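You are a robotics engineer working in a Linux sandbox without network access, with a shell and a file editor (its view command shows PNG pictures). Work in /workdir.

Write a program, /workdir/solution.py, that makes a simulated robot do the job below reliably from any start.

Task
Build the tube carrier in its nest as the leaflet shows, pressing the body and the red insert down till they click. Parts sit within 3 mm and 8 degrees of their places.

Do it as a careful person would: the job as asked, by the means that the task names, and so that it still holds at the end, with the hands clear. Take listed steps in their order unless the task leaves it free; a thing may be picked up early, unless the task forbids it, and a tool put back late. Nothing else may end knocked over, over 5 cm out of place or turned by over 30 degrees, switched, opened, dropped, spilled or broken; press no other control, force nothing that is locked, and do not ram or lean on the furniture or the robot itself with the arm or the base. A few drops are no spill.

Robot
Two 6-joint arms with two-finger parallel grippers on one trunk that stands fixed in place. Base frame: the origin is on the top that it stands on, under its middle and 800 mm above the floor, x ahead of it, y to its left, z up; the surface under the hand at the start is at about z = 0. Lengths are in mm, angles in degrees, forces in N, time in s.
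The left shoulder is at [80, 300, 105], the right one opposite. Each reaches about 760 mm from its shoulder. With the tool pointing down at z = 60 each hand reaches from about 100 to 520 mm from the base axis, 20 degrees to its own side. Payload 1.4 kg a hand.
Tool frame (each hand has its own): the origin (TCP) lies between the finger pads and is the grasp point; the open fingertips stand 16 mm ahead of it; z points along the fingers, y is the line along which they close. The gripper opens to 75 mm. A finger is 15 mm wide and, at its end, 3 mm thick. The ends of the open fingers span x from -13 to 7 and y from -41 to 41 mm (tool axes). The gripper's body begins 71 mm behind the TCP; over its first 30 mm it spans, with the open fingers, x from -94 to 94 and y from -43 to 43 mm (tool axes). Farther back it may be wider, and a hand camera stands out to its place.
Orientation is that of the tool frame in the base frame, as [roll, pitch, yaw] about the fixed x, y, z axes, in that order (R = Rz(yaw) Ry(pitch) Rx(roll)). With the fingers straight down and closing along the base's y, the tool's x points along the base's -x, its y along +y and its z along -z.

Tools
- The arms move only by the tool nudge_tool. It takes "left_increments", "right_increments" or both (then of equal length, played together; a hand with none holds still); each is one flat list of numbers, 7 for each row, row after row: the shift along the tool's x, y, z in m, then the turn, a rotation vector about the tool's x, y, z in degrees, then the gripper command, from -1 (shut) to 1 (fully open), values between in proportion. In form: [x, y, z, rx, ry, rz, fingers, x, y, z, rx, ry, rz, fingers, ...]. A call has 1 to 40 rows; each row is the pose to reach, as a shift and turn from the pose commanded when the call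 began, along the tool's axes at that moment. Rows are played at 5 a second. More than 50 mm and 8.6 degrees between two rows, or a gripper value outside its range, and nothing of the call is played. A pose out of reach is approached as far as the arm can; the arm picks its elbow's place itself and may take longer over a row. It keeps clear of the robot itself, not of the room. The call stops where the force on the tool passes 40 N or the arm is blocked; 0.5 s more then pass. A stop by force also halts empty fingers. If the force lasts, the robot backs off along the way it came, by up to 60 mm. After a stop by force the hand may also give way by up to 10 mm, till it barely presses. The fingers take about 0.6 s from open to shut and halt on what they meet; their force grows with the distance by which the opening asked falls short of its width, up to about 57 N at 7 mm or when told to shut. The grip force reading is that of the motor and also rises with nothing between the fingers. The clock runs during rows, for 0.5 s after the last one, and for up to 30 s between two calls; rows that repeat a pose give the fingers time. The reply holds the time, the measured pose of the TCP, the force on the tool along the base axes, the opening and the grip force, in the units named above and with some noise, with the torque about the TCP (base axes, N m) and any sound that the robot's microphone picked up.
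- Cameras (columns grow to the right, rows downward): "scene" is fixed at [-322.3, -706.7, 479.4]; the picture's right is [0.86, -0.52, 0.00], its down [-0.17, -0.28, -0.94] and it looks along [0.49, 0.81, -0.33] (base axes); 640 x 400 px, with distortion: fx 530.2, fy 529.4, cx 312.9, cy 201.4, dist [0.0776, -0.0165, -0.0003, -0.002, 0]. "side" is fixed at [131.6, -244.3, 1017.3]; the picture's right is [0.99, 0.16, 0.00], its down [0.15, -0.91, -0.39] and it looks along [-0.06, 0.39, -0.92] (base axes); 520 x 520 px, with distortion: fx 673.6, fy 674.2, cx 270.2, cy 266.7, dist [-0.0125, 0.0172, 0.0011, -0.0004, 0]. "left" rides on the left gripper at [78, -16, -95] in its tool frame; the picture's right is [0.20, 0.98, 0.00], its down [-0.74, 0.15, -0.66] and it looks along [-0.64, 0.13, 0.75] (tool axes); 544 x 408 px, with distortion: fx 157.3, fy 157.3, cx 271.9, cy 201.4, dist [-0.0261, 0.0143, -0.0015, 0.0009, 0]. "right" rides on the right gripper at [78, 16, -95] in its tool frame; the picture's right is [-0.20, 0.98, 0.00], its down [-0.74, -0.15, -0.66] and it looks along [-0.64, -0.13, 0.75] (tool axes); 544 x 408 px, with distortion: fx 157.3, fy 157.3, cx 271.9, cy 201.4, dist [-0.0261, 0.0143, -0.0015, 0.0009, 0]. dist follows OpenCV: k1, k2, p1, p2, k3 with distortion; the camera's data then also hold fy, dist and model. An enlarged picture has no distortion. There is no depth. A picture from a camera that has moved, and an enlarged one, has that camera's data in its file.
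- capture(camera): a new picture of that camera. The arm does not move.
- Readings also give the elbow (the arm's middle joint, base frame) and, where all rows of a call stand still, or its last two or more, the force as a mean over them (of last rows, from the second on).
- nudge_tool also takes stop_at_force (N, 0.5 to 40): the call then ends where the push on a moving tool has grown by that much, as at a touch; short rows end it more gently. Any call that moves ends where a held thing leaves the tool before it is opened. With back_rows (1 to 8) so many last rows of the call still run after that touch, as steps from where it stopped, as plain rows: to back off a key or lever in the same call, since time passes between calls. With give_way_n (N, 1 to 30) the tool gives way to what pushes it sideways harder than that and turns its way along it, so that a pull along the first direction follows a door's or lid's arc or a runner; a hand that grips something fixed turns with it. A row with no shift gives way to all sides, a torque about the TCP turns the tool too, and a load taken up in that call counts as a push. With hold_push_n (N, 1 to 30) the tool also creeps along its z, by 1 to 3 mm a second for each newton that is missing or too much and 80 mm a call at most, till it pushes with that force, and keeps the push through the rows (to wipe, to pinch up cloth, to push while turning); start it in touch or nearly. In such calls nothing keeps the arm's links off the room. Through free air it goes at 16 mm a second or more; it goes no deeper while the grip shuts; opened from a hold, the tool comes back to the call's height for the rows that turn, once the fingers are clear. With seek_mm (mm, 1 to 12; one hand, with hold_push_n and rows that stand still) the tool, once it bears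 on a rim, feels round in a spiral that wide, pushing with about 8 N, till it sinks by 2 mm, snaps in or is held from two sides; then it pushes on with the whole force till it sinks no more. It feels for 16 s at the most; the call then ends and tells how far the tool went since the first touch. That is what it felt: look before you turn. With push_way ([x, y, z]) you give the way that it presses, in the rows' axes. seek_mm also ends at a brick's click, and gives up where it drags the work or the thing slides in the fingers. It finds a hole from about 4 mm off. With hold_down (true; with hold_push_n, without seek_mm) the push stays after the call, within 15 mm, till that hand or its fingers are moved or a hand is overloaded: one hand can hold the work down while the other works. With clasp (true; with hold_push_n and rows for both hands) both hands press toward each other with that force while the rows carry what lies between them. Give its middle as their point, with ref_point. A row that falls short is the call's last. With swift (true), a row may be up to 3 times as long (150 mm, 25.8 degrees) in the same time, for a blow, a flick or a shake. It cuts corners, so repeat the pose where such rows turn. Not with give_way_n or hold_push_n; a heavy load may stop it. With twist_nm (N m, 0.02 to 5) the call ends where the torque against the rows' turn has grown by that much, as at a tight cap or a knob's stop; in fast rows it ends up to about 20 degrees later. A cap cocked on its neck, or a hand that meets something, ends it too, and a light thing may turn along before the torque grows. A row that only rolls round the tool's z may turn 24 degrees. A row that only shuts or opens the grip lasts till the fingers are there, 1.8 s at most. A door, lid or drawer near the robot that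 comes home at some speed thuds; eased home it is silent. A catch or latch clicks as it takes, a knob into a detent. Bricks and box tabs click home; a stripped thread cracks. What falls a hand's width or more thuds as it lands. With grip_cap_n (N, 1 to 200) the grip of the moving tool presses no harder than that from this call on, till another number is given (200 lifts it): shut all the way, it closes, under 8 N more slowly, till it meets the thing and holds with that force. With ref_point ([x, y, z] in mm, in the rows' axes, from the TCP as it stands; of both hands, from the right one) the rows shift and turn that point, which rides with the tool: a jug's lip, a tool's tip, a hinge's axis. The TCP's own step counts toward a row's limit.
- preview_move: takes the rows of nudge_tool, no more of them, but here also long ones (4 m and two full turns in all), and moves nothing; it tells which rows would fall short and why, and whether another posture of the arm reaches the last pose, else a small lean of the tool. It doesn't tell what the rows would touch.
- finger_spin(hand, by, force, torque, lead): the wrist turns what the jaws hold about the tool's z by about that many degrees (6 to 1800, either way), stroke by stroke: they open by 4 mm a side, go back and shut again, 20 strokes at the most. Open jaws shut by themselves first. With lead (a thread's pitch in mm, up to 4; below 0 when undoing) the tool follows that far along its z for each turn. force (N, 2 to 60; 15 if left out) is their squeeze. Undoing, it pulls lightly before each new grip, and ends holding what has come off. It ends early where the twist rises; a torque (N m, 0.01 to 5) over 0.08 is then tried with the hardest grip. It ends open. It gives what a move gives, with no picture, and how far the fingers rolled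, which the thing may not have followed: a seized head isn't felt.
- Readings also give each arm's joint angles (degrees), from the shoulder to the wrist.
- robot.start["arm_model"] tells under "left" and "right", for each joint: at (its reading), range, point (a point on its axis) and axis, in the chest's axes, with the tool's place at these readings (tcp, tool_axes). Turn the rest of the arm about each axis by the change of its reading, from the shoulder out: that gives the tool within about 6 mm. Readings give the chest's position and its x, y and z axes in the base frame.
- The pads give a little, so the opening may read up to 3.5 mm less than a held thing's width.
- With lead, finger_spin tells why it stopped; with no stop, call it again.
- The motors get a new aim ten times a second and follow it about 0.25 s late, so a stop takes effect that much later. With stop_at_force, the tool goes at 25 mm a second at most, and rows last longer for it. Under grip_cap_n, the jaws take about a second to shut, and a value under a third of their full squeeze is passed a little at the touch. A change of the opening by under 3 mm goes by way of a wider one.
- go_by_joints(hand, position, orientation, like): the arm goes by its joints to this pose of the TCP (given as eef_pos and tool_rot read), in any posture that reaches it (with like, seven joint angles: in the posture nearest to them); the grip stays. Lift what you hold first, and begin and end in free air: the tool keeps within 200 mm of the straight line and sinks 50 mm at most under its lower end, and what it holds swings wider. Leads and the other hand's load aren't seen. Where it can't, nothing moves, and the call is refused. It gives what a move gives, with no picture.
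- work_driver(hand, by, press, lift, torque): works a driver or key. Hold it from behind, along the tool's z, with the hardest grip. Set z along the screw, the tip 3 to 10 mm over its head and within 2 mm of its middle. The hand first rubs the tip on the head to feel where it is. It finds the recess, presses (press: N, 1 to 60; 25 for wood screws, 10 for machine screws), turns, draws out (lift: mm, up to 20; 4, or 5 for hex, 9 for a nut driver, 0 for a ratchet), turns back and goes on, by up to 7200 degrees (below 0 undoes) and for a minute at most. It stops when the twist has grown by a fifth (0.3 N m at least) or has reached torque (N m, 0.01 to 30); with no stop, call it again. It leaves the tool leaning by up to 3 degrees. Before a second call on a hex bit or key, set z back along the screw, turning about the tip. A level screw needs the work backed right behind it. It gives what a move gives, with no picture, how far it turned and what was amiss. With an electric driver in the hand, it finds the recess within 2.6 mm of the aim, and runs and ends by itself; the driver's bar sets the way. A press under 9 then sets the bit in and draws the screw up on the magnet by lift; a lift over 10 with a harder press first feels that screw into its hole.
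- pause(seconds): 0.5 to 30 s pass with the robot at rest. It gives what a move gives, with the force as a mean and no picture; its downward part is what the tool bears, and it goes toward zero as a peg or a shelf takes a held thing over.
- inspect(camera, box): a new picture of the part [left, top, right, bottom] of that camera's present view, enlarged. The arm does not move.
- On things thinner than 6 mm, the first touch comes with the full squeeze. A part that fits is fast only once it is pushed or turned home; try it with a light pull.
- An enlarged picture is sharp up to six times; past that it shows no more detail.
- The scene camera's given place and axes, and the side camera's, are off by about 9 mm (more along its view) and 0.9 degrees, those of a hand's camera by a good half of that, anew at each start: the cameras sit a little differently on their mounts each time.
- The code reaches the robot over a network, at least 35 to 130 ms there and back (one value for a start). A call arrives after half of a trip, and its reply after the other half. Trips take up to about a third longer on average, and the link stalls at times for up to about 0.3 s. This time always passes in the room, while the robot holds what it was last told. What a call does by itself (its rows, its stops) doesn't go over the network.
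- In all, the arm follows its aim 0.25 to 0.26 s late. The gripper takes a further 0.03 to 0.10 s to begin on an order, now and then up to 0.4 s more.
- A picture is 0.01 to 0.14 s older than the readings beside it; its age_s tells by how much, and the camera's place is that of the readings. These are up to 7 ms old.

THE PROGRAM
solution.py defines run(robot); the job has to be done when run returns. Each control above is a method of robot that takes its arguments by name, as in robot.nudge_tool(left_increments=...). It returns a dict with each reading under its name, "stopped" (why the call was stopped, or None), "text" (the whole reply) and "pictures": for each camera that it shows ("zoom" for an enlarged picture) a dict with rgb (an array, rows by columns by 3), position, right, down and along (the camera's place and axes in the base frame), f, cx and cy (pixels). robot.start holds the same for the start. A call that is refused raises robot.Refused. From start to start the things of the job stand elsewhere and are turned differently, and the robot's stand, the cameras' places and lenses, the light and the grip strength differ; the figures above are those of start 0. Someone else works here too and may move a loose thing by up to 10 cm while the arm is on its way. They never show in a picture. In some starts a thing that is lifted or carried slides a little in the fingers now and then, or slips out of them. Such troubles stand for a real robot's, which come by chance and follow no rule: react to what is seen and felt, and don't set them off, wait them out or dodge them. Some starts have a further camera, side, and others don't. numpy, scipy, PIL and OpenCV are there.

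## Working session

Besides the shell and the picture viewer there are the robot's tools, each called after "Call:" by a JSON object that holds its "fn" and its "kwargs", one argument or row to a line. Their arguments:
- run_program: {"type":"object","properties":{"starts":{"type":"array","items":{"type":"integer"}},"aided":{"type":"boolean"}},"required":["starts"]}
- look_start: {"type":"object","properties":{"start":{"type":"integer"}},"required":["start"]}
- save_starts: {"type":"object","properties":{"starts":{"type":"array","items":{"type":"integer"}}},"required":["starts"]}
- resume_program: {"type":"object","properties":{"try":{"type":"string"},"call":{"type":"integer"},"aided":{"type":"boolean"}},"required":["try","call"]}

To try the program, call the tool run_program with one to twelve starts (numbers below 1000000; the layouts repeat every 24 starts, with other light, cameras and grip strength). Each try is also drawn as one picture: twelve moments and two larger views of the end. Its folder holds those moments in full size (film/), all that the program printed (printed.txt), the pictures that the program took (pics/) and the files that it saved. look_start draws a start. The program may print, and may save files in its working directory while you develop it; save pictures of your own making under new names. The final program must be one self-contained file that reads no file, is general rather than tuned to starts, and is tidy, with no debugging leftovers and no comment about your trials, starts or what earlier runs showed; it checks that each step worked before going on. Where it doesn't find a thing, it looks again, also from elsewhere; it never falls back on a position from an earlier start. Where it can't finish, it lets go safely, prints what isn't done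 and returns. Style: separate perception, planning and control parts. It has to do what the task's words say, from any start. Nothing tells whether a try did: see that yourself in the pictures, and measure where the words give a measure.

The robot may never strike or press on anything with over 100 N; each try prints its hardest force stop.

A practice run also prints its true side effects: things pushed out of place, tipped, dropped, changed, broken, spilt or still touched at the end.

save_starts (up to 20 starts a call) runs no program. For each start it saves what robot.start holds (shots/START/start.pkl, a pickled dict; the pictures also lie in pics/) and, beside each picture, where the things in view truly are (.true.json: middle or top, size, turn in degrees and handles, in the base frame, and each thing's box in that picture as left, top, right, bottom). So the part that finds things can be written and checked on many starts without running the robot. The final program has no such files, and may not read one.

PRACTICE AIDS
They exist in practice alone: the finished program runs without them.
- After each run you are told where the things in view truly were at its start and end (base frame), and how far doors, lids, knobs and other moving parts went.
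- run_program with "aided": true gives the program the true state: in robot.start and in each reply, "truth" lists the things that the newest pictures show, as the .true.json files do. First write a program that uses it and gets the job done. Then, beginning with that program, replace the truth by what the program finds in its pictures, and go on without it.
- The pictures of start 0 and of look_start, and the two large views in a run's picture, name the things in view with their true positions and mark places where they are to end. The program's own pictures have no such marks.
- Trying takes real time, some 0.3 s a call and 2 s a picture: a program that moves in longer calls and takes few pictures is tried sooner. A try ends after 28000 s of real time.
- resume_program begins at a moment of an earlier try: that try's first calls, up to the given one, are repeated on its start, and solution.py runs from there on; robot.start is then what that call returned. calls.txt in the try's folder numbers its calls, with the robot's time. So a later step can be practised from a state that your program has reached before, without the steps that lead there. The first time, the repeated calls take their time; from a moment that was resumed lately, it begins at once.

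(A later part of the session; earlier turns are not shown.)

View /workdir/dev/a.png

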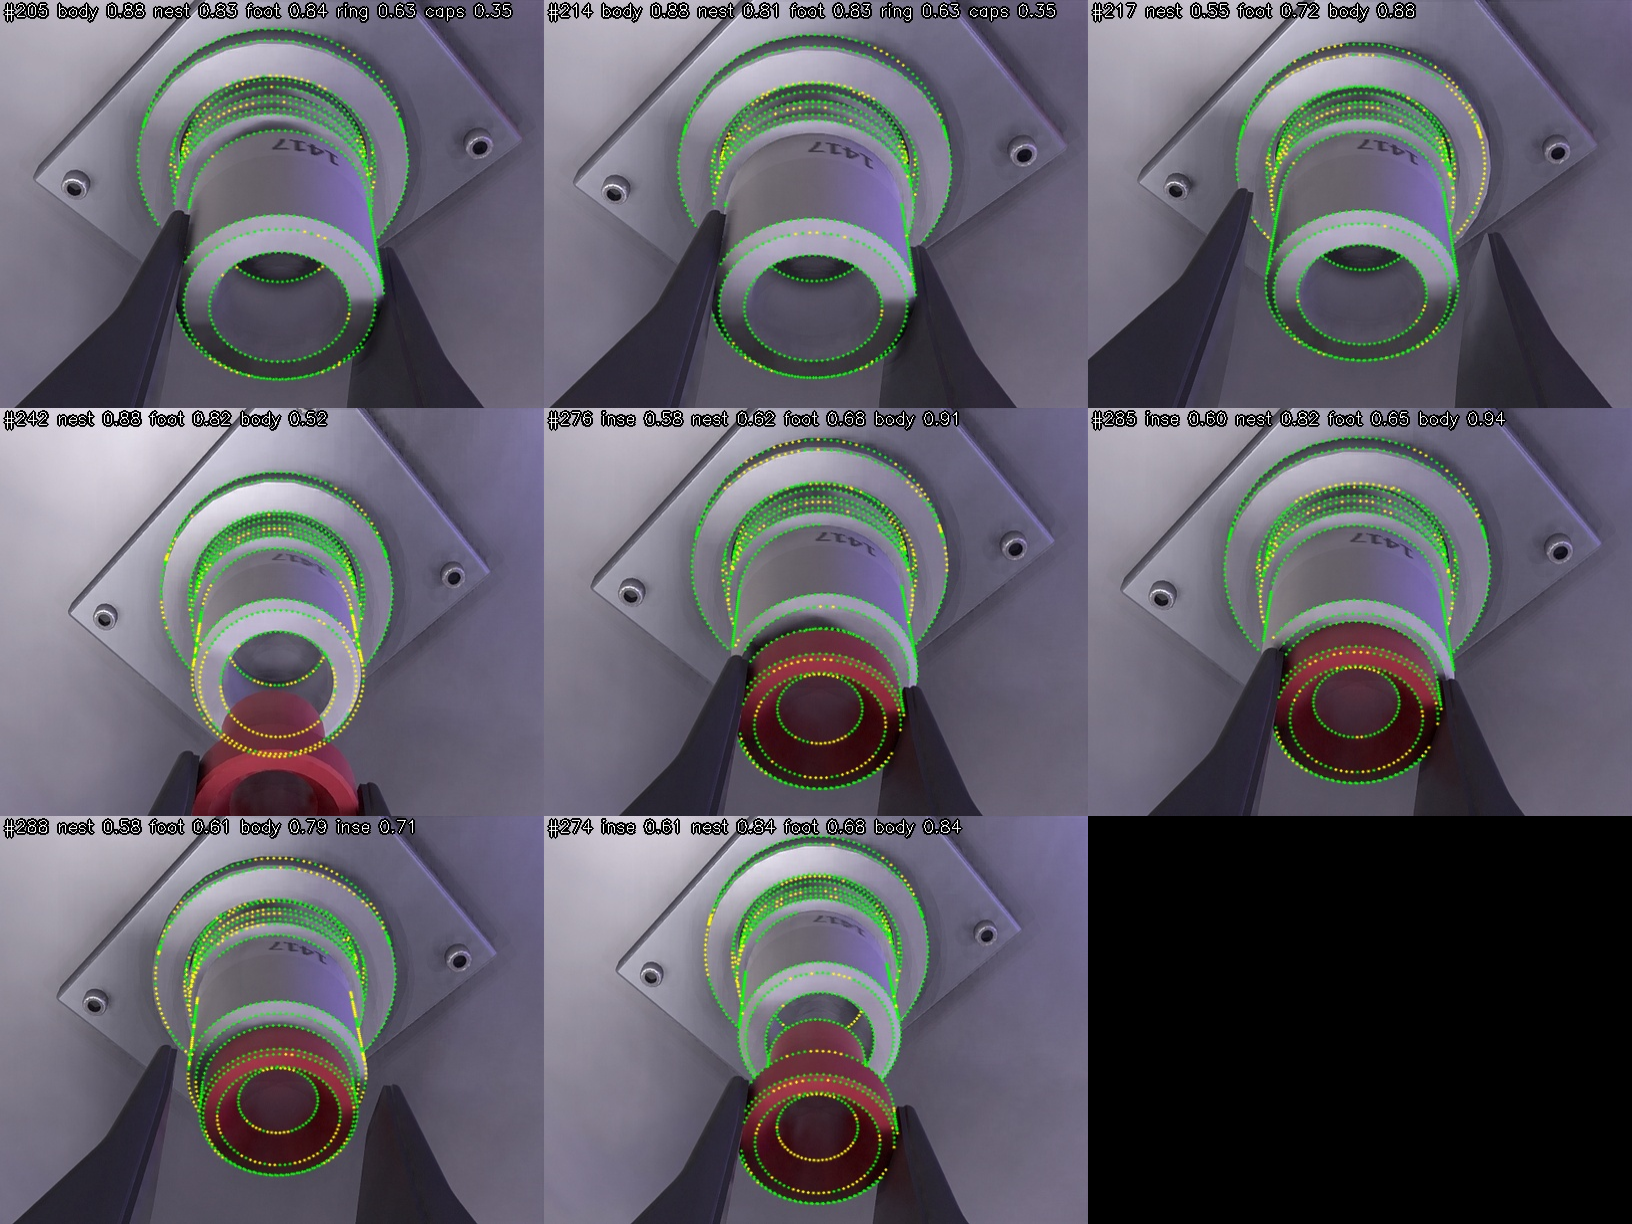

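```bash
cd /workdir && sed -n '278,290p' runs/011_start14/calls.txt | cut -c1-200; cat shots/0/pics/000_side.true.json | head -c 1200; cat > solution.py <<'E'
import numpy as np
np.set_printoptions(precision=1, suppress=True)
def run(robot):
    def go(dz, g=-1, n=2, **k):
        rows=[]
        for i in range(n): rows += [0,0,dz*(i+1)/n/1000,0,0,0,g]
        r=robot.nudge_tool(left_increments=rows, **k)
        print(dz, g, r['left_eef_pos'], r['left_wrist_force'], r['left_opening'], r.get('heard'), r.get('stopped'))
        return r
    def pic():
        r=robot.inspect(camera='left', box=[190,100,370,235])
        print([(t['name'],t.get('middle')) for t in r.get('truth',[]) if 'carrier' in t['name'] or 'insert' in t['name']])
    pic()
    for i in range(8):
        r=go(3)
        if r['left_wrist_force'][2]>33: break
    pic()
    for i in range(20):
        r=go(-5)
        if r['left_wrist_force'][2]<2: break
    pic()
    for i in range(4): go(-2)
    pic()
E
```

```text
278 282.4 s nudge_tool
279 284.0 s nudge_tool
280 285.5 s nudge_tool
281 287.1 s nudge_tool
282 288.7 s nudge_tool
283 290.3 s nudge_tool
284 291.8 s nudge_tool
285 291.9 s inspect
286 294.0 s nudge_tool
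287 295.0 s nudge_tool
288 295.1 s inspect
289 297.5 s nudge_tool
{"time_s": 0.0, "things": [{"name": "ribbed carrier foot", "centre": [171.0, 138.0, 9.0], "size": [37.0, 37.0, 17.0], "yaw": -89.0, "tilt": 0, "foot_top_z": [0.0, 17.0], "box": [312, 289, 336, 314]}, {"name": "brass ballast ring", "centre": [175.0, -8.0, 6.0], "size": [24.0, 24.0, 12.0], "yaw": 91.0, "tilt": 0, "foot_top_z": [0.0, 12.0], "box": [304, 383, 321, 401]}, {"name": "blue chip capsule", "centre": [166.0, -45.0, 6.0], "size": [12.0, 12.0, 12.0], "yaw": -113.0, "tilt": 0, "foot_top_z": [0.0, 12.0], "box": [299, 411, 308, 420]}, {"name": "numbered carrier body", "centre": [37.0, 160.0, 15.0], "size": [33.0, 33.0, 29.0], "yaw": -123.0, "tilt": 0, "foot_top_z": [0.0, 29.0], "box": [233, 263, 254, 288]}, {"name": "red funnel insert", "centre": [216.0, 235.0, 14.0], "size": [27.0, 27.0, 28.0], "yaw": 148.0, "tilt": 0, "foot_top_z": [0.0, 28.0], "box": [351, 240, 368, 259]}, {"name": "red plug", "centre": [327.0, -327.0, 7.0], "size": [14.0, 14.0, 52.0], "yaw": -90.0, "tilt": 90, "foot_top_z": [0.0, 14.0]}, {"name": "carrier leaflet", "centre": [407.0, 227.0, 133.0], "size": [420.0, 193.0, 265.0], "yaw": -92.0, "tilt": 0, "foot_top_z": [0.0, 265.0], "box": [398, 103, 541, 414]}, 
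```

Call:
{"fn": "resume_program", "kwargs": {
  "try": "011_start14",
  "call": 283,
  "aided": true
}}

```text
start 14: the program ran to its end; ended at 310 s after 25 calls; force stops 0; side effects: nc insert is still touched; picture: runs/012_start14/film.png
truly, at the start (base frame, mm): ribbed carrier foot middle [90.0, 126.0, 9.0], turned 58.0 degrees; brass ballast ring middle [117.0, 38.0, 6.0], turned 148.0 degrees; blue chip capsule middle [108.0, -125.0, 6.0], turned -113.0 degrees; numbered carrier body middle [224.0, 280.0, 15.0], turned 42.0 degrees; red funnel insert middle [222.0, 174.0, 14.0], turned 119.0 degrees; red plug middle [377.0, -277.0, 7.0], turned -90.0 degrees; blue plug middle [377.0, -343.0, 7.0], turned -90.0 degrees; red plug middle [377.0, -213.0, 7.0], turned -90.0 degrees; carrier leaflet middle [444.0, 206.0, 133.0], turned -92.0 degrees; green plug middle [377.0, -147.0, 7.0], turned -90.0 degrees; red lead middle [250.0, -245.0, 3.0]; green plug middle [377.0, -83.0, 7.0], turned -90.0 degrees; green lead middle [250.0, -115.0, 3.0]
truly, at the end (base frame, mm): ribbed carrier foot middle [182.0, 101.0, 15.0], turned 59.0 degrees; brass ballast ring middle [182.0, 101.0, 21.0], turned 171.0 degrees; blue chip capsule middle [183.0, 101.0, 21.0], turned -12.0 degrees; numbered carrier body middle [182.0, 101.0, 38.0], turned -30.0 degrees; red funnel insert middle [182.0, 101.0, 49.0], turned 98.0 degrees; red plug middle [377.0, -277.0, 7.0], turned -90.0 degrees; blue plug middle [377.0, -343.0, 7.0], turned -90.0 degrees; red plug middle [377.0, -213.0, 7.0], turned -90.0 degrees; green plug middle [377.0, -147.0, 7.0], turned -90.0 degrees; red lead middle [250.0, -245.0, 3.0]; green lead middle [250.0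, -115.0, 3.0]; green plug middle [377.0, -83.0, 7.0], turned -90.0 degrees; carrier leaflet middle [444.0, 206.0, 133.0], turned -92.0 degrees
[('ribbed carrier foot', None), ('numbered carrier body', None), ('red funnel insert', None), ('carrier leaflet', None)]
3 -1 [184.3, 97.8, 68.6] [0.3, 0.2, 21.2] 26.2 None None
3 -1 [184.2, 97.8, 68.5] [0.7, -1.3, 23.3] 26.2 None None
3 -1 [183.6, 98.0, 68.2] [-0.2, -1.4, 25.0] 25.5 None None
3 -1 [183.2, 99.1, 67.1] [-0.4, -0.9, 27.6] 25.5 None None
3 -1 [182.4, 99.0, 65.6] [-0.8, -0.3, 29.3] 25.5 None None
3 -1 [183.2, 99.8, 65.1] [0.0, -0.8, 29.1] 25.5 None None
3 -1 [183.1, 99.9, 64.6] [0.1, -0.6, 31.7] 25.5 None None
3 -1 [182.9, 99.7, 64.4] [-0.3, -0.8, 34.3] 25.5 None None
[('ribbed carrier foot', None), ('numbered carrier body', None), ('red funnel insert', None), ('carrier leaflet', None)]
-5 -1 [182.8, 99.8, 64.6] [-1.4, -0.6, 31.4] 25.5 None None
-5 -1 [183.4, 98.4, 65.9] [0.1, 0.6, 28.6] 25.5 None None
-5 -1 [183.7, 98.1, 67.8] [-1.0, 0.1, 25.7] 25.5 None None
-5 -1 [184.0, 97.9, 68.4] [-0.3, 1.0, 22.3] 25.5 None None
-5 -1 [184.1, 97.9, 68.6] [-1.1, 0.0, 16.9] 25.5 None None
-5 -1 [184.1, 97.7, 68.9] [-0.3, -0.3, 13.9] 25.5 None None
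-5 -1 [184.4, 97.7, 69.0] [-0.7, 0.6, 9.8] 25.5 None None
-5 -1 [184.5, 97.6, 69.3] [0.5, 1.3, 5.9] 25.5 None None
-5 -1 [184.1, 97.8, 69.9] [-0.7, 0.5, 1.8] 25.7 pop None
[('ribbed carrier foot', None), ('numbered carrier body', None), ('red funnel insert', None), ('carrier leaflet', None)]
-2 -1 [184.3, 97.9, 70.0] [-0.5, 0.5, 1.1] 25.4 None None
-2 -1 [184.0, 98.0, 70.3] [0.1, -0.1, -0.1] 25.4 None None
-2 -1 [184.0, 97.3, 71.8] [0.7, 0.7, 0.7] 25.4 None None
-2 -1 [184.0, 97.9, 72.8] [-0.9, 0.0, -0.1] 25.4 None None
[('ribbed carrier foot', None), ('numbered carrier body', None), ('red funnel insert', None), ('carrier leaflet', None)]
```

```bash
cd /workdir && cat > solution.py <<'E'
import numpy as np
np.set_printoptions(precision=1, suppress=True)
def run(robot):
    def go(dz, g=-1, n=2, **k):
        rows=[]
        for i in range(n): rows += [0,0,dz*(i+1)/n/1000,0,0,0,g]
        r=robot.nudge_tool(left_increments=rows, **k)
        print(dz, g, r['left_eef_pos'], r['left_wrist_force'], r['left_opening'], r.get('heard'), r.get('stopped'))
        return r
    def pic():
        r=robot.inspect(camera='left', box=[190,100,370,235])
        print([(t['name'][-6:],t.get('centre'),t.get('foot_top_z'),t.get('tilt')) for t in r.get('truth',[]) if 'carrier' in t['name'] or 'insert' in t['name']], r.get('heard'))
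    pic()
    for i in range(20):
        r=go(-5)
        if r['left_wrist_force'][2]<4: break
    go(0,0)
    pic()
    for i in range(8):
        r=go(-1.5,0)
        if r['left_eef_pos'][2]>73: break
    go(0,-1); go(0,-1)
    pic()
    for i in range(18):
        r=go(2)
        if r['left_wrist_force'][2]>21: break
    pic()
    for i in range(20):
        r=go(-4)
        if r['left_wrist_force'][2]<2: break
    pic()
    for i in range(4): go(-2)
    pic()
E
```

```text
(no output)
```

Call:
{"fn": "resume_program", "kwargs": {
  "try": "011_start14",
  "call": 283,
  "aided": true
}}

```text
start 14: the program ran to its end; ended at 328 s after 44 calls; force stops 0; side effects: nc insert is still touched; picture: runs/013_start14/film.png
truly, at the start (base frame, mm): ribbed carrier foot middle [90.0, 126.0, 9.0], turned 58.0 degrees; brass ballast ring middle [117.0, 38.0, 6.0], turned 148.0 degrees; blue chip capsule middle [108.0, -125.0, 6.0], turned -113.0 degrees; numbered carrier body middle [224.0, 280.0, 15.0], turned 42.0 degrees; red funnel insert middle [222.0, 174.0, 14.0], turned 119.0 degrees; red plug middle [377.0, -277.0, 7.0], turned -90.0 degrees; blue plug middle [377.0, -343.0, 7.0], turned -90.0 degrees; red plug middle [377.0, -213.0, 7.0], turned -90.0 degrees; carrier leaflet middle [444.0, 206.0, 133.0], turned -92.0 degrees; green plug middle [377.0, -147.0, 7.0], turned -90.0 degrees; red lead middle [250.0, -245.0, 3.0]; green plug middle [377.0, -83.0, 7.0], turned -90.0 degrees; green lead middle [250.0, -115.0, 3.0]
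truly, at the end (base frame, mm): ribbed carrier foot middle [182.0, 101.0, 20.0], turned 58.0 degrees; numbered carrier body middle [182.0, 101.0, 43.0], turned -31.0 degrees; red funnel insert middle [182.0, 100.0, 52.0], turned 97.0 degrees; red plug middle [377.0, -277.0, 7.0], turned -90.0 degrees; blue plug middle [377.0, -343.0, 7.0], turned -90.0 degrees; red plug middle [377.0, -213.0, 7.0], turned -90.0 degrees; green plug middle [377.0, -147.0, 7.0], turned -90.0 degrees; red lead middle [250.0, -245.0, 3.0]; green lead middle [250.0, -115.0, 3.0]; green plug middle [377.0, -83.0, 7.0], turned -90.0 degrees; carrier leaflet middle [444.0, 206.0, 133.0], turned -92.0 degrees
, 0.5, -0.7] 37.6 None None
-1.5 0 [184.7, 97.7, 73.4] [0.6, 0.2, -0.2] 37.6 None None
0 -1 [184.5, 97.5, 74.1] [0.4, -0.6, -0.1] 25.6 None None
0 -1 [184.5, 97.5, 74.1] [-0.8, -0.1, -0.1] 25.6 None None
[('r foot', [182.0, 100.0, 15.0], [6.0, 23.0], 0), ('r body', [182.0, 100.0, 38.0], [23.0, 52.0], 0), ('insert', [182.0, 100.0, 46.0], [32.0, 60.0], 0), ('eaflet', [444.0, 206.0, 133.0], [0.0, 265.0], 0)] None
2 -1 [185.0, 97.6, 73.8] [0.0, -0.8, 2.0] 25.6 None None
2 -1 [184.4, 97.2, 73.7] [1.0, -1.3, 3.6] 25.6 None None
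2 -1 [185.0, 97.6, 73.7] [0.9, -0.9, 5.3] 25.6 None None
2 -1 [184.7, 97.5, 73.6] [0.9, -0.9, 6.9] 25.6 None None
2 -1 [184.8, 97.7, 73.6] [-0.4, -1.6, 6.5] 25.6 None None
2 -1 [184.5, 97.7, 73.5] [0.2, -0.6, 8.6] 25.6 None None
2 -1 [184.5, 97.7, 73.3] [1.2, -0.1, 12.2] 25.6 None None
2 -1 [184.5, 97.8, 73.2] [0.4, -1.9, 12.3] 25.6 None None
2 -1 [184.3, 97.9, 73.2] [-0.5, 0.0, 13.2] 25.6 None None
2 -1 [184.4, 97.8, 72.9] [0.2, -0.1, 15.6] 25.6 None None
2 -1 [184.3, 97.7, 72.8] [0.8, -0.3, 17.2] 25.6 None None
2 -1 [184.6, 97.8, 72.7] [1.3, -1.7, 18.3] 25.6 None None
2 -1 [184.6, 97.8, 72.6] [-0.3, -1.0, 18.8] 25.6 None None
2 -1 [184.4, 97.7, 72.5] [0.3, -0.8, 21.2] 25.6 None None
[('r foot', [182.0, 101.0, 14.0], [6.0, 23.0], 0), ('r body', [182.0, 101.0, 37.0], [23.0, 52.0], 0), ('insert', [182.0, 101.0, 46.0], [32.0, 60.0], 0), ('eaflet', [444.0, 206.0, 133.0], [0.0, 265.0], 0)] None
-4 -1 [184.4, 97.7, 72.6] [0.0, -0.5, 17.2] 25.6 None None
-4 -1 [184.5, 97.8, 72.8] [-0.2, -0.1, 15.2] 25.6 None None
-4 -1 [184.5, 97.8, 73.0] [-0.2, 0.0, 12.6] 25.6 None None
-4 -1 [184.7, 97.7, 73.3] [-0.2, 1.1, 7.5] 25.6 None None
-4 -1 [184.6, 97.7, 73.4] [-0.6, 0.7, 4.5] 25.6 None None
-4 -1 [185.2, 97.6, 73.7] [-1.1, 1.0, 2.8] 25.6 None None
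-4 -1 [184.7, 97.8, 74.1] [0.2, 0.5, -1.1] 25.6 None None
[('r foot', [182.0, 101.0, 15.0], [6.0, 23.0], 0), ('r body', [182.0, 100.0, 38.0], [23.0, 52.0], 0), ('insert', [182.0, 100.0, 46.0], [32.0, 60.0], 0), ('eaflet', [444.0, 206.0, 133.0], [0.0, 265.0], 0)] None
-2 -1 [184.7, 97.6, 75.3] [-0.3, 1.2, -0.4] 25.6 None None
-2 -1 [184.4, 97.9, 76.7] [0.2, -1.2, -0.2] 25.6 None None
-2 -1 [184.3, 97.8, 78.2] [-0.8, 1.3, -1.0] 25.6 None None
-2 -1 [184.6, 97.8, 79.5] [-0.1, -0.4, -0.4] 25.6 None None
[('r foot', [182.0, 101.0, 20.0], [11.0, 29.0], 1), ('r body', [182.0, 101.0, 43.0], [28.0, 58.0], 1), ('insert', [182.0, 100.0, 52.0], [37.0, 66.0], 1), ('eaflet', [444.0, 206.0, 133.0], [0.0, 265.0], 0)] None
```

```bash
cd /workdir && head -24 runs/013_start14/printed.txt | cut -c1-260; python - <<'E'
import cv2, numpy as np, glob
f=sorted(glob.glob('runs/013_start14/pics/*zoom*.png'))
print(f)
ims=[cv2.resize(cv2.imread(x),(544,408)) for x in f[-6:]]
cv2.imwrite('dev/a.png',np.vstack([np.hstack(ims[:3]),np.hstack(ims[3:6])]))
E
```

```text
[('r foot', [182.0, 101.0, 14.0], [6.0, 23.0], 0), ('r body', [182.0, 101.0, 37.0], [23.0, 52.0], 1), ('insert', [182.0, 101.0, 46.0], [32.0, 60.0], 1), ('eaflet', [444.0, 206.0, 133.0], [0.0, 265.0], 0)] None
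-5 -1 [184.3, 97.9, 69.1] [-0.3, -1.9, 14.8] 25.8 None None
-5 -1 [184.0, 98.1, 69.6] [0.5, -0.1, 11.1] 25.8 None None
-5 -1 [184.1, 98.1, 69.9] [-0.5, 0.2, 6.2] 25.8 None None
-5 -1 [184.1, 98.0, 70.1] [-0.6, -0.6, 2.9] 25.8 None None
0 0 [184.0, 98.0, 70.1] [-0.8, 0.8, 2.7] 37.6 None None
[('r foot', [182.0, 100.0, 16.0], [5.0, 26.0], 4), ('r body', [180.0, 99.0, 39.0], [23.0, 55.0], 4), ('insert', [180.0, 99.0, 47.0], [32.0, 63.0], 4), ('eaflet', [444.0, 206.0, 133.0], [0.0, 265.0], 0)] None
-1.5 0 [184.3, 97.8, 69.9] [-1.0, 0.2, 2.5] 37.6 None None
-1.5 0 [184.1, 97.8, 70.0] [-0.4, 0.0, 1.5] 37.6 None None
-1.5 0 [184.4, 98.1, 70.1] [-1.1, 0.7, 0.5] 37.6 None None
-1.5 0 [183.9, 98.6, 70.8] [-0.7, -0.8, -1.1] 37.6 None None
-1.5 0 [184.4, 98.0, 72.0] [-0.3, 0.5, -0.7] 37.6 None None
-1.5 0 [184.7, 97.7, 73.4] [0.6, 0.2, -0.2] 37.6 None None
0 -1 [184.5, 97.5, 74.1] [0.4, -0.6, -0.1] 25.6 None None
0 -1 [184.5, 97.5, 74.1] [-0.8, -0.1, -0.1] 25.6 None None
[('r foot', [182.0, 100.0, 15.0], [6.0, 23.0], 0), ('r body', [182.0, 100.0, 38.0], [23.0, 52.0], 0), ('insert', [182.0, 100.0, 46.0], [32.0, 60.0], 0), ('eaflet', [444.0, 206.0, 133.0], [0.0, 265.0], 0)] None
2 -1 [185.0, 97.6, 73.8] [0.0, -0.8, 2.0] 25.6 None None
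2 -1 [184.4, 97.2, 73.7] [1.0, -1.3, 3.6] 25.6 None None
2 -1 [185.0, 97.6, 73.7] [0.9, -0.9, 5.3] 25.6 None None
2 -1 [184.7, 97.5, 73.6] [0.9, -0.9, 6.9] 25.6 None None
2 -1 [184.8, 97.7, 73.6] [-0.4, -1.6, 6.5] 25.6 None None
2 -1 [184.5, 97.7, 73.5] [0.2, -0.6, 8.6] 25.6 None None
2 -1 [184.5, 97.7, 73.3] [1.2, -0.1, 12.2] 25.6 None None
2 -1 [184.5, 97.8, 73.2] [0.4, -1.9, 12.3] 25.6 None None
['runs/013_start14/pics/322_zoom.png', 'runs/013_start14/pics/328_zoom.png', 'runs/013_start14/pics/338_zoom.png', 'runs/013_start14/pics/353_zoom.png', 'runs/013_start14/pics/362_zoom.png', 'runs/013_start14/pics/367_zoom.png']
```

View /workdir/dev/a.png

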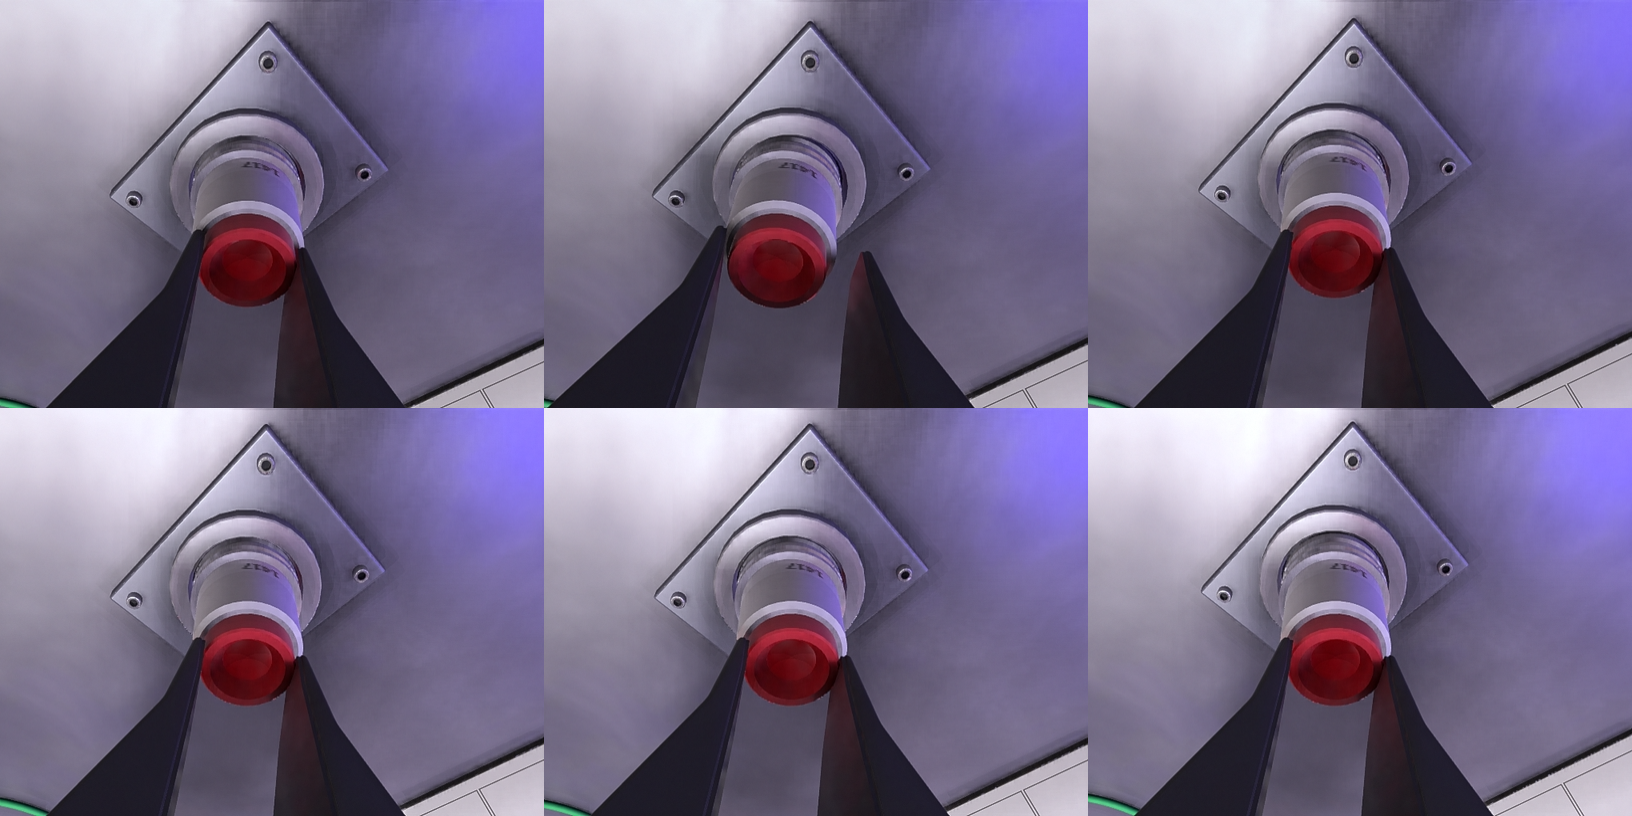

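```bash
cd /workdir; for d in runs/009_start* runs/011_start14 runs/012_start14 runs/013_start14; do echo $d $(stat -c %y $d/printed.txt | cut -c12-19) $(grep END $d/printed.txt); done; grep -v '^   #' runs/011_start14/printed.txt | sed -n '1,110p' | cut -c1-200
```

```text
runs/009_start0 16:22:45
runs/009_start1 16:23:09
runs/009_start10 16:22:44
runs/009_start11 16:22:23
runs/009_start2 16:23:04
runs/009_start3 16:23:06
runs/009_start4 16:22:18
runs/009_start5 16:22:40
runs/009_start6 16:22:43
runs/009_start7 16:23:00
runs/009_start8 16:22:20
runs/009_start9 16:22:21
runs/011_start14 17:00:03 END calls 289 pics 82 t 298 real 584
runs/012_start14 17:09:59
runs/013_start14 17:13:15
== survey  t0
  mount [ 76.05 -15.45 -95.21] trust 0.99
  #5 identify [('body', 0.97), ('foot', 0.96), ('nest', 0.59), ('ring', 0.58), ('insert', 0.53)] [224. 282.   0.] -> body p[225.05 283.21  -1.3 ] lean[-0.1  -0.72] sup 0.95
  #6 identify [('nest', 0.95), ('foot', 0.76), ('body', 0.67)] [176. 106.   6.] -> nest p[176.43 109.01   9.11] lean[-0.18 -1.3 ] sup 0.69
  #7 identify [('ring', 0.94), ('insert', 0.93), ('body', 0.88), ('foot', 0.77)] [221. 172.   0.] -> insert p[219.3  176.95  -2.21] lean[-0.18 -0.61] sup 0.85
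  mount [ 76.05 -15.45 -95.21] trust 0.99
  #10 identify [('ring', 0.96), ('insert', 0.79), ('body', 0.76), ('foot', 0.68)] [113.  41.   0.] -> ring p[113.56  41.45   0.39] lean[-0.54 -0.58] sup 0.79
  #11 identify [('foot', 0.85), ('body', 0.79), ('nest', 0.65)] [ 90. 130.   0.] -> foot p[ 91.37 130.86   2.64] lean[-0.95  0.49] sup 0.91
  #12 identify [('capsule', 0.78)] [  98. -105.    0.] -> capsule p[  98.4  -118.82    1.92] lean[-3.62  4.88] sup 0.65
== pick foot t9
  grip [172.48 -79.47  26.64  19.94   0.  ]
  #15 identify [('foot', 0.96), ('body', 0.93), ('nest', 0.71), ('capsule', 0.52)] [ 92. 122.   0.] -> foot p[ 91.39 123.3    4.25] lean[-0.56  0.75] sup 0.89
  grip [179.91 -79.9   28.25  19.95   0.  ]
  #19 fit foot p[ 92.6  123.47   3.87] lean[-0.49  1.34] sup 0.80 in tool [-0.15  0.62 56.94]
  #24 fit foot p[ 90.98 123.3    3.39] lean[-0.33  0.97] sup 0.71 in tool [ 0.43 -1.59 37.91]
  #27 fit foot p[ 90.71 122.67   3.08] lean[-0.23  1.05] sup 0.70 in tool [ 0.08 -0.56 37.83]
  #33 fit foot p[ 91.39 123.76  21.32] lean[-0.17  0.85] sup 0.66 in tool [-0.4  -0.07 22.59]
  #33 hold foot p[-0.4  -0.07 22.59] lean[ 0.52 -0.02] sup 0.66 expected [-0.57 -0.42 22.73]
== place foot t38
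  #36 nest p[184.77  98.97  11.29] lean[-0.39 -0.36] sup 0.52 
  #39 nest p[184.28  99.23  11.17] lean[-0.63  0.99] sup 0.87 
      held foot p[-0.41 -0.04 22.53] lean[ 0.61 -0.15] sup 0.70 from seat [ 0.58 -0.64 19.88] lean [ 0.3 -1.3]
  #44 nest p[183.45  99.17  11.1 ] lean[-0.88  1.06] sup 0.80 
      held foot p[-0.38 -0.06 22.52] lean[ 0.55 -0.09] sup 0.71 from seat [1.11 0.39 8.48] lean [ 0.29 -0.07]
  #49 nest p[183.15  98.85  11.39] lean[-0.83  1.09] sup 0.72 
      held foot p[-0.37 -0.04 22.54] lean[ 0.56 -0.05] sup 0.72 from seat [-1.09  1.3   7.92] lean [ 0.02 -0.22]
  #52 nest p[183.44  98.35  11.06] lean[-0.87  1.27] sup 0.75 
      held foot p[-0.38 -0.07 22.51] lean[ 0.6  -0.04] sup 0.72 from seat [-0.48  0.19  8.86] lean [ 0.05 -0.02]
  #57 nest p[183.47  98.82  11.18] lean[-0.83  1.15] sup 0.76 
      held foot p[-0.37 -0.06 22.51] lean[ 0.53 -0.09] sup 0.70 from seat [ 0.1  -0.28  8.82] lean [-0.04  0.12]
  #59 nest p[183.6   98.82  10.71] lean[-0.78  1.17] sup 0.71 
      held foot p[-0.38 -0.06 22.51] lean[ 0.58 -0.09] sup 0.65 from seat [ 0.94 -1.77  0.64] lean [-0.33  0.47]
  #62 nest p[183.07  99.3   11.68] lean[-0.53  0.44] sup 0.77 foot [ 0.57 -0.23 -1.2 ] 0.77
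== pick ring t61
  grip [264.41 -78.25  22.89  39.93   0.  ]
  #66 identify [('ring', 0.96), ('body', 0.86), ('insert', 0.81), ('foot', 0.79)] [118.  35.   0.] -> ring p[117.43  35.28   2.61] lean[0.06 0.24] sup 0.69
  grip [271.35 -77.78  25.11   0.     0.  ]
  #69 fit ring p[118.93  33.94   2.83] lean[0.11 1.13] sup 0.70 in tool [ 0.33  0.86 53.66]
  #74 fit ring p[118.22  33.48   3.08] lean[-0.3   0.94] sup 0.70 in tool [ 1.77 -0.21 34.38]
  #78 fit ring p[118.7   33.67   3.07] lean[-0.12  1.12] sup 0.74 in tool [ 0.58  0.61 32.83]
  #83 fit ring p[118.67  35.17  20.52] lean[-0.31  0.22] sup 0.75 in tool [ 0.25  0.15 21.38]
  #83 hold ring p[ 0.25  0.15 21.38] lean[-0.32 -0.16] sup 0.75 expected [ 0.01  0.09 21.43]
== place ring t84
  #86 nest p[185.33  99.47  12.05] lean[-0.79  0.58] sup 0.89 foot [ 0.5  -0.17 -1.55] 0.84
  #88 nest p[184.85  98.91  10.93] lean[-0.91  0.98] sup 0.78 foot [ 0.76 -0.48 -1.72] 0.82
      held ring p[-0.37  0.27 22.56] lean[-0.69 -0.12] sup 0.58 from seat [-0.15  1.51 25.74] lean [ 0.62 -0.56]
  #93 nest p[183.44  98.51  10.8 ] lean[-1.12  0.8 ] sup 0.75 foot [ 0.89 -0.52 -1.72] 0.73
      held ring p[ 0.25  0.13 21.29] lean[-0.38  0.  ] sup 0.75 from seat [ 0.75  1.76 12.3 ] lean [-0.07  0.37]
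  #98 nest p[183.36  98.81  10.91] lean[-0.77  0.71] sup 0.77 foot [ 0.91 -0.54 -1.78] 0.75
      held ring p[-0.27  0.28 22.45] lean[-0.84 -0.09] sup 0.59 from seat [ 0.4  -1.25 11.72] lean [-0.18 -0.29]
  #103 nest p[183.36  98.61  10.75] lean[-0.81  0.68] sup 0.77 foot [ 0.92 -0.55 -1.82] 0.76
      held ring p[ 0.23  0.15 21.4 ] lean[-0.43 -0.08] sup 0.74 from seat [-0.2   0.11 14.44] lean [-0.28  0.37]
  #105 nest p[183.32  98.35  10.43] lean[-0.82  0.8 ] sup 0.75 foot [ 0.93 -0.53 -1.74] 0.65
      held ring p[-0.88  0.4  23.62] lean[-1.13  0.03] sup 0.58 from seat [0.02 0.12 4.38] lean [ 0.23 -0.15]
  #108 nest p[183.17  98.96  11.66] lean[-0.53  0.46] sup 0.80 foot [ 1.11 -1.   -1.88] 0.90 | ring [ 1.25 -1.1   7.13] 0.46
== pick capsule t105
  grip [420.56 -84.84  24.42 -89.93   0.  ]
  #112 identify [('capsule', 0.9)] [ 105. -133.    0.] -> capsule p[ 107.58 -132.7     5.71] lean[-0.96  0.68] sup 0.82
  grip [435.21 -83.8   28.21 -99.94   0.  ]
  #116 fit capsule p[ 107.91 -132.7     9.38] lean[1.66 1.25] sup 0.76 in tool [-0.81  0.64 48.62]
  #121 fit capsule p[ 107.92 -132.64    8.46] lean[1.95 1.28] sup 0.77 in tool [ 0.64 -0.53 35.44]
  #126 fit capsule p[ 108.13 -129.01   19.65] lean[ 0.6 -1.9] sup 0.75 in tool [ 0.51 -0.29 22.85]
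  #126 hold capsule p[ 0.51 -0.29 22.85] lean[-1.27  2.15] sup 0.75 expected [ 0.37  0.18 21.35]
== place capsule t127
  #129 nest p[185.41  99.43  12.24] lean[-0.74  0.51] sup 0.89 foot [ 1.13 -0.96 -2.2 ] 0.91 | ring [ 1.44 -1.22  6.81] 0.43
  #132 nest p[184.12  98.72  11.31] lean[-0.77  0.58] sup 0.82 foot [ 1.28 -1.18 -2.06] 0.92 | ring [ 1.31 -1.21  6.85] 0.42
      held capsule p[ 0.75 -0.07 22.69] lean[-1.55  2.15] sup 0.62 from seat [ 0.89  2.45 26.79] lean [ 0.34 -0.54]
  #137 nest p[183.41  98.81  11.32] lean[-0.56  0.37] sup 0.73 foot [ 1.35 -1.19 -1.95] 0.86 | ring [ 1.21 -0.8   6.88] 0.48
      held capsule p[-0.92  0.21 24.93] lean[-1.5  2. ] sup 0.57 from seat [ 0.89 -1.28 11.81] lean [-0.37  0.  ]
  #142 nest p[183.77  98.7   10.96] lean[-0.61  0.53] sup 0.76 foot [ 1.35 -1.21 -1.91] 0.87 | ring [ 1.09 -1.03  6.96] 0.49
      held capsule p[ 0.56  0.16 22.7 ] lean[-1.44  2.06] sup 0.60 from seat [-1.4   1.35 17.67] lean [-0.03  0.09]
  #147 nest p[183.82  98.52  11.08] lean[-0.49  0.45] sup 0.76 foot [ 1.35 -1.21 -1.93] 0.88 | ring [ 1.03 -1.01  6.96] 0.49
      held capsule p[-1.04  0.22 25.19] lean[-1.47  1.82] sup 0.63 from seat [ 1.24 -1.82 11.47] lean [-0.38 -0.12]
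  #152 nest p[183.8   98.96  11.34] lean[-0.28  0.31] sup 0.77 foot [ 1.35 -1.2  -1.95] 0.87 | ring [ 1.08 -1.06  6.98] 0.48
      held capsule p[-2.54  0.57 27.65] lean[-1.97  1.58] sup 0.56 from seat [ 1.17 -1.36 12.84] lean [-0.15 -0.42]
  #157 nest p[184.01  99.05  11.15] lean[-0.54  0.49] sup 0.77 foot [ 1.36 -1.26 -1.98] 0.87 | ring [ 1.1  -1.03  6.97] 0.50
      held capsule p[-2.43  0.62 27.55] lean[-2.3   1.47] sup 0.57 from seat [-0.44  0.64 15.64] lean [ 0.52 -0.5 ]
  #162 nest p[183.68  99.14  11.28] lean[-0.43  0.35] sup 0.77 foot [ 1.34 -1.24 -1.94] 0.87 | ring [ 0.99 -1.07  7.  ] 0.49
      held capsule p[-0.63  0.46 24.68] lean[-2.31  1.18] sup 0.60 from seat [-0.4   1.42 18.24] lean [-0.52  0.23]
  #164 nest p[183.6   98.65  11.19] lean[-0.53  0.47] sup 0.73 foot [ 1.32 -1.18 -1.89] 0.90 | ring [ 1.07 -0.8   7.05] 0.59
      held capsule p[ 0.9  -0.04 22.42] lean[-2.16  0.9 ] sup 0.72 from seat [-0.82  0.51 10.98] lean [-0.85  0.28]
  #167 nest p[184.8   99.27  11.93] lean[-0.47  0.5 ] sup 0.80 foot [ 1.33 -1.2  -2.21] 0.89 | ring [ 1.28 -0.77  6.76] 0.33 | capsule [ 1.16 -0.73  6.88] 0.37
== pick body t165
  grip [166.27  -5.75  29.7   19.94   0.  ]
  #171 identify [('body', 0.95), ('foot', 0.95), ('nest', 0.56), ('ring', 0.55), ('capsule', 0.53), ('insert', 0.52)] [222. 281.   0.] -> body p[223.15 282.77  -1.34] lean[ 0.14 -0.69] sup 0.91
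  grip [164.43  -5.97  29.66  19.94   0.  ]
  #174 fit body p[222.57 281.86  -1.4 ] lean[ 0.38 -0.89] sup 0.89 in tool [ 0.02 -0.63 70.5 ]
  #177 fit body p[222.8  281.68  -1.  ] lean[ 0.17 -0.63] sup 0.85 in tool [-0.08  0.14 49.81]
  #182 fit body p[220.35 282.81  17.18] lean[ 0.38 -0.84] sup 0.87 in tool [ 1.08  0.11 29.74]
  #182 hold body p[ 1.08  0.11 29.74] lean[0.14 0.09] sup 0.87 expected [ 0.03 -0.78 29.99]
== place body t186
  #185 nest p[183.87  99.63  12.23] lean[-0.71  0.41] sup 0.75 foot [ 1.21 -1.07 -2.3 ] 0.74 | ring [ 1.29 -0.75  6.7 ] 0.34 | capsule [ 1.21 -0.43  6.8 ] 0.35
  #188 nest p[183.3   98.47  11.58] lean[-0.65  0.75] sup 0.87 foot [ 1.32 -1.22 -2.26] 0.89 | ring [ 1.57 -0.94  6.75] 0.49 | capsule [ 1.48 -0.62  6.85] 0.35
      held body p[ 1.07  0.11 29.77] lean[0.12 0.08] sup 0.85 from seat [-0.35  0.99 16.63] lean [ 0.05 -0.4 ]
  #193 nest p[183.26  99.11  11.49] lean[-0.37  0.73] sup 0.87 foot [ 1.37 -1.23 -2.27] 0.84 | ring [ 1.59 -0.39  6.67] 0.63 | capsule [ 1.5  -0.07  6.78] 0.35
      held body p[ 1.05  0.13 29.76] lean[0.13 0.06] sup 0.84 from seat [-0.22 -2.17  6.7 ] lean [-0.28  0.2 ]
  #198 nest p[183.95  99.22  11.39] lean[-0.41  0.56] sup 0.85 foot [ 1.34 -1.24 -2.2 ] 0.84 | ring [ 1.56 -0.41  6.74] 0.63 | capsule [ 1.48 -0.09  6.85] 0.35
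      held body p[ 1.03  0.15 29.76] lean[0.16 0.04] sup 0.87 from seat [-0.63  0.26  4.44] lean [0.26 0.14]
  #203 nest p[183.57  99.1   11.4 ] lean[-0.58  0.5 ] sup 0.85 foot [ 1.3  -1.22 -2.17] 0.81 | ring [ 1.53 -0.39  6.77] 0.63 | capsule [ 1.45 -0.07  6.88] 0.35
      held body p[ 1.    0.17 29.77] lean[0.19 0.02] sup 0.85 from seat [0.29 0.4  5.3 ] lean [ 0.2  -0.04]
  #205 nest p[183.66  98.94  11.03] lean[-0.58  0.65] sup 0.83 foot [ 1.29 -1.23 -2.08] 0.84 | ring [ 1.53 -0.4   6.87] 0.63 | capsule [ 1.44 -0.08  6.97] 0.35
      held body p[ 1.04  0.16 29.74] lean[0.16 0.  ] sup 0.88 from seat [0.43 0.11 0.3 ] lean [-0.02  0.11]
  #214 nest p[183.42  98.27  10.  ] lean[-0.66  0.74] sup 0.81 foot [ 0.92 -1.13 -2.14] 0.83 | ring [ 1.16 -0.31  6.8 ] 0.63 | capsule [1.07 0.01 6.9 ] 0.35
      held body p[ 1.35  0.22 28.96] lean[-0.67 -0.17] sup 0.88 from seat [ 0.6  -1.66 -4.03] lean [-0.    0.18]
  #217 nest p[184.02  97.76   7.88] lean[0.13 0.07] sup 0.55 foot [ 1.05 -0.59 -2.32] 0.72 | ring [0.45 0.27 8.93] 0.63 | capsule [0.37 0.6  9.03] 0.35 | body [ 0.66 -0.19 16.64] 0.88
== pick insert t223
  grip [201.71 -37.7   35.29   0.     0.  ]
  #221 identify [('ring', 0.96), ('body', 0.95), ('insert', 0.94), ('foot', 0.89), ('nest', 0.64)] [229. 172.   0.] -> insert p[224.57 174.67   0.43] lean[-0.32 -0.14] sup 0.82
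  grip [207.28 -37.31  37.93   0.     0.  ]
  #225 fit insert p[224.49 173.74   0.1 ] lean[-0.41 -0.01] sup 0.78 in tool [-0.87 -0.79 67.6 ]
```

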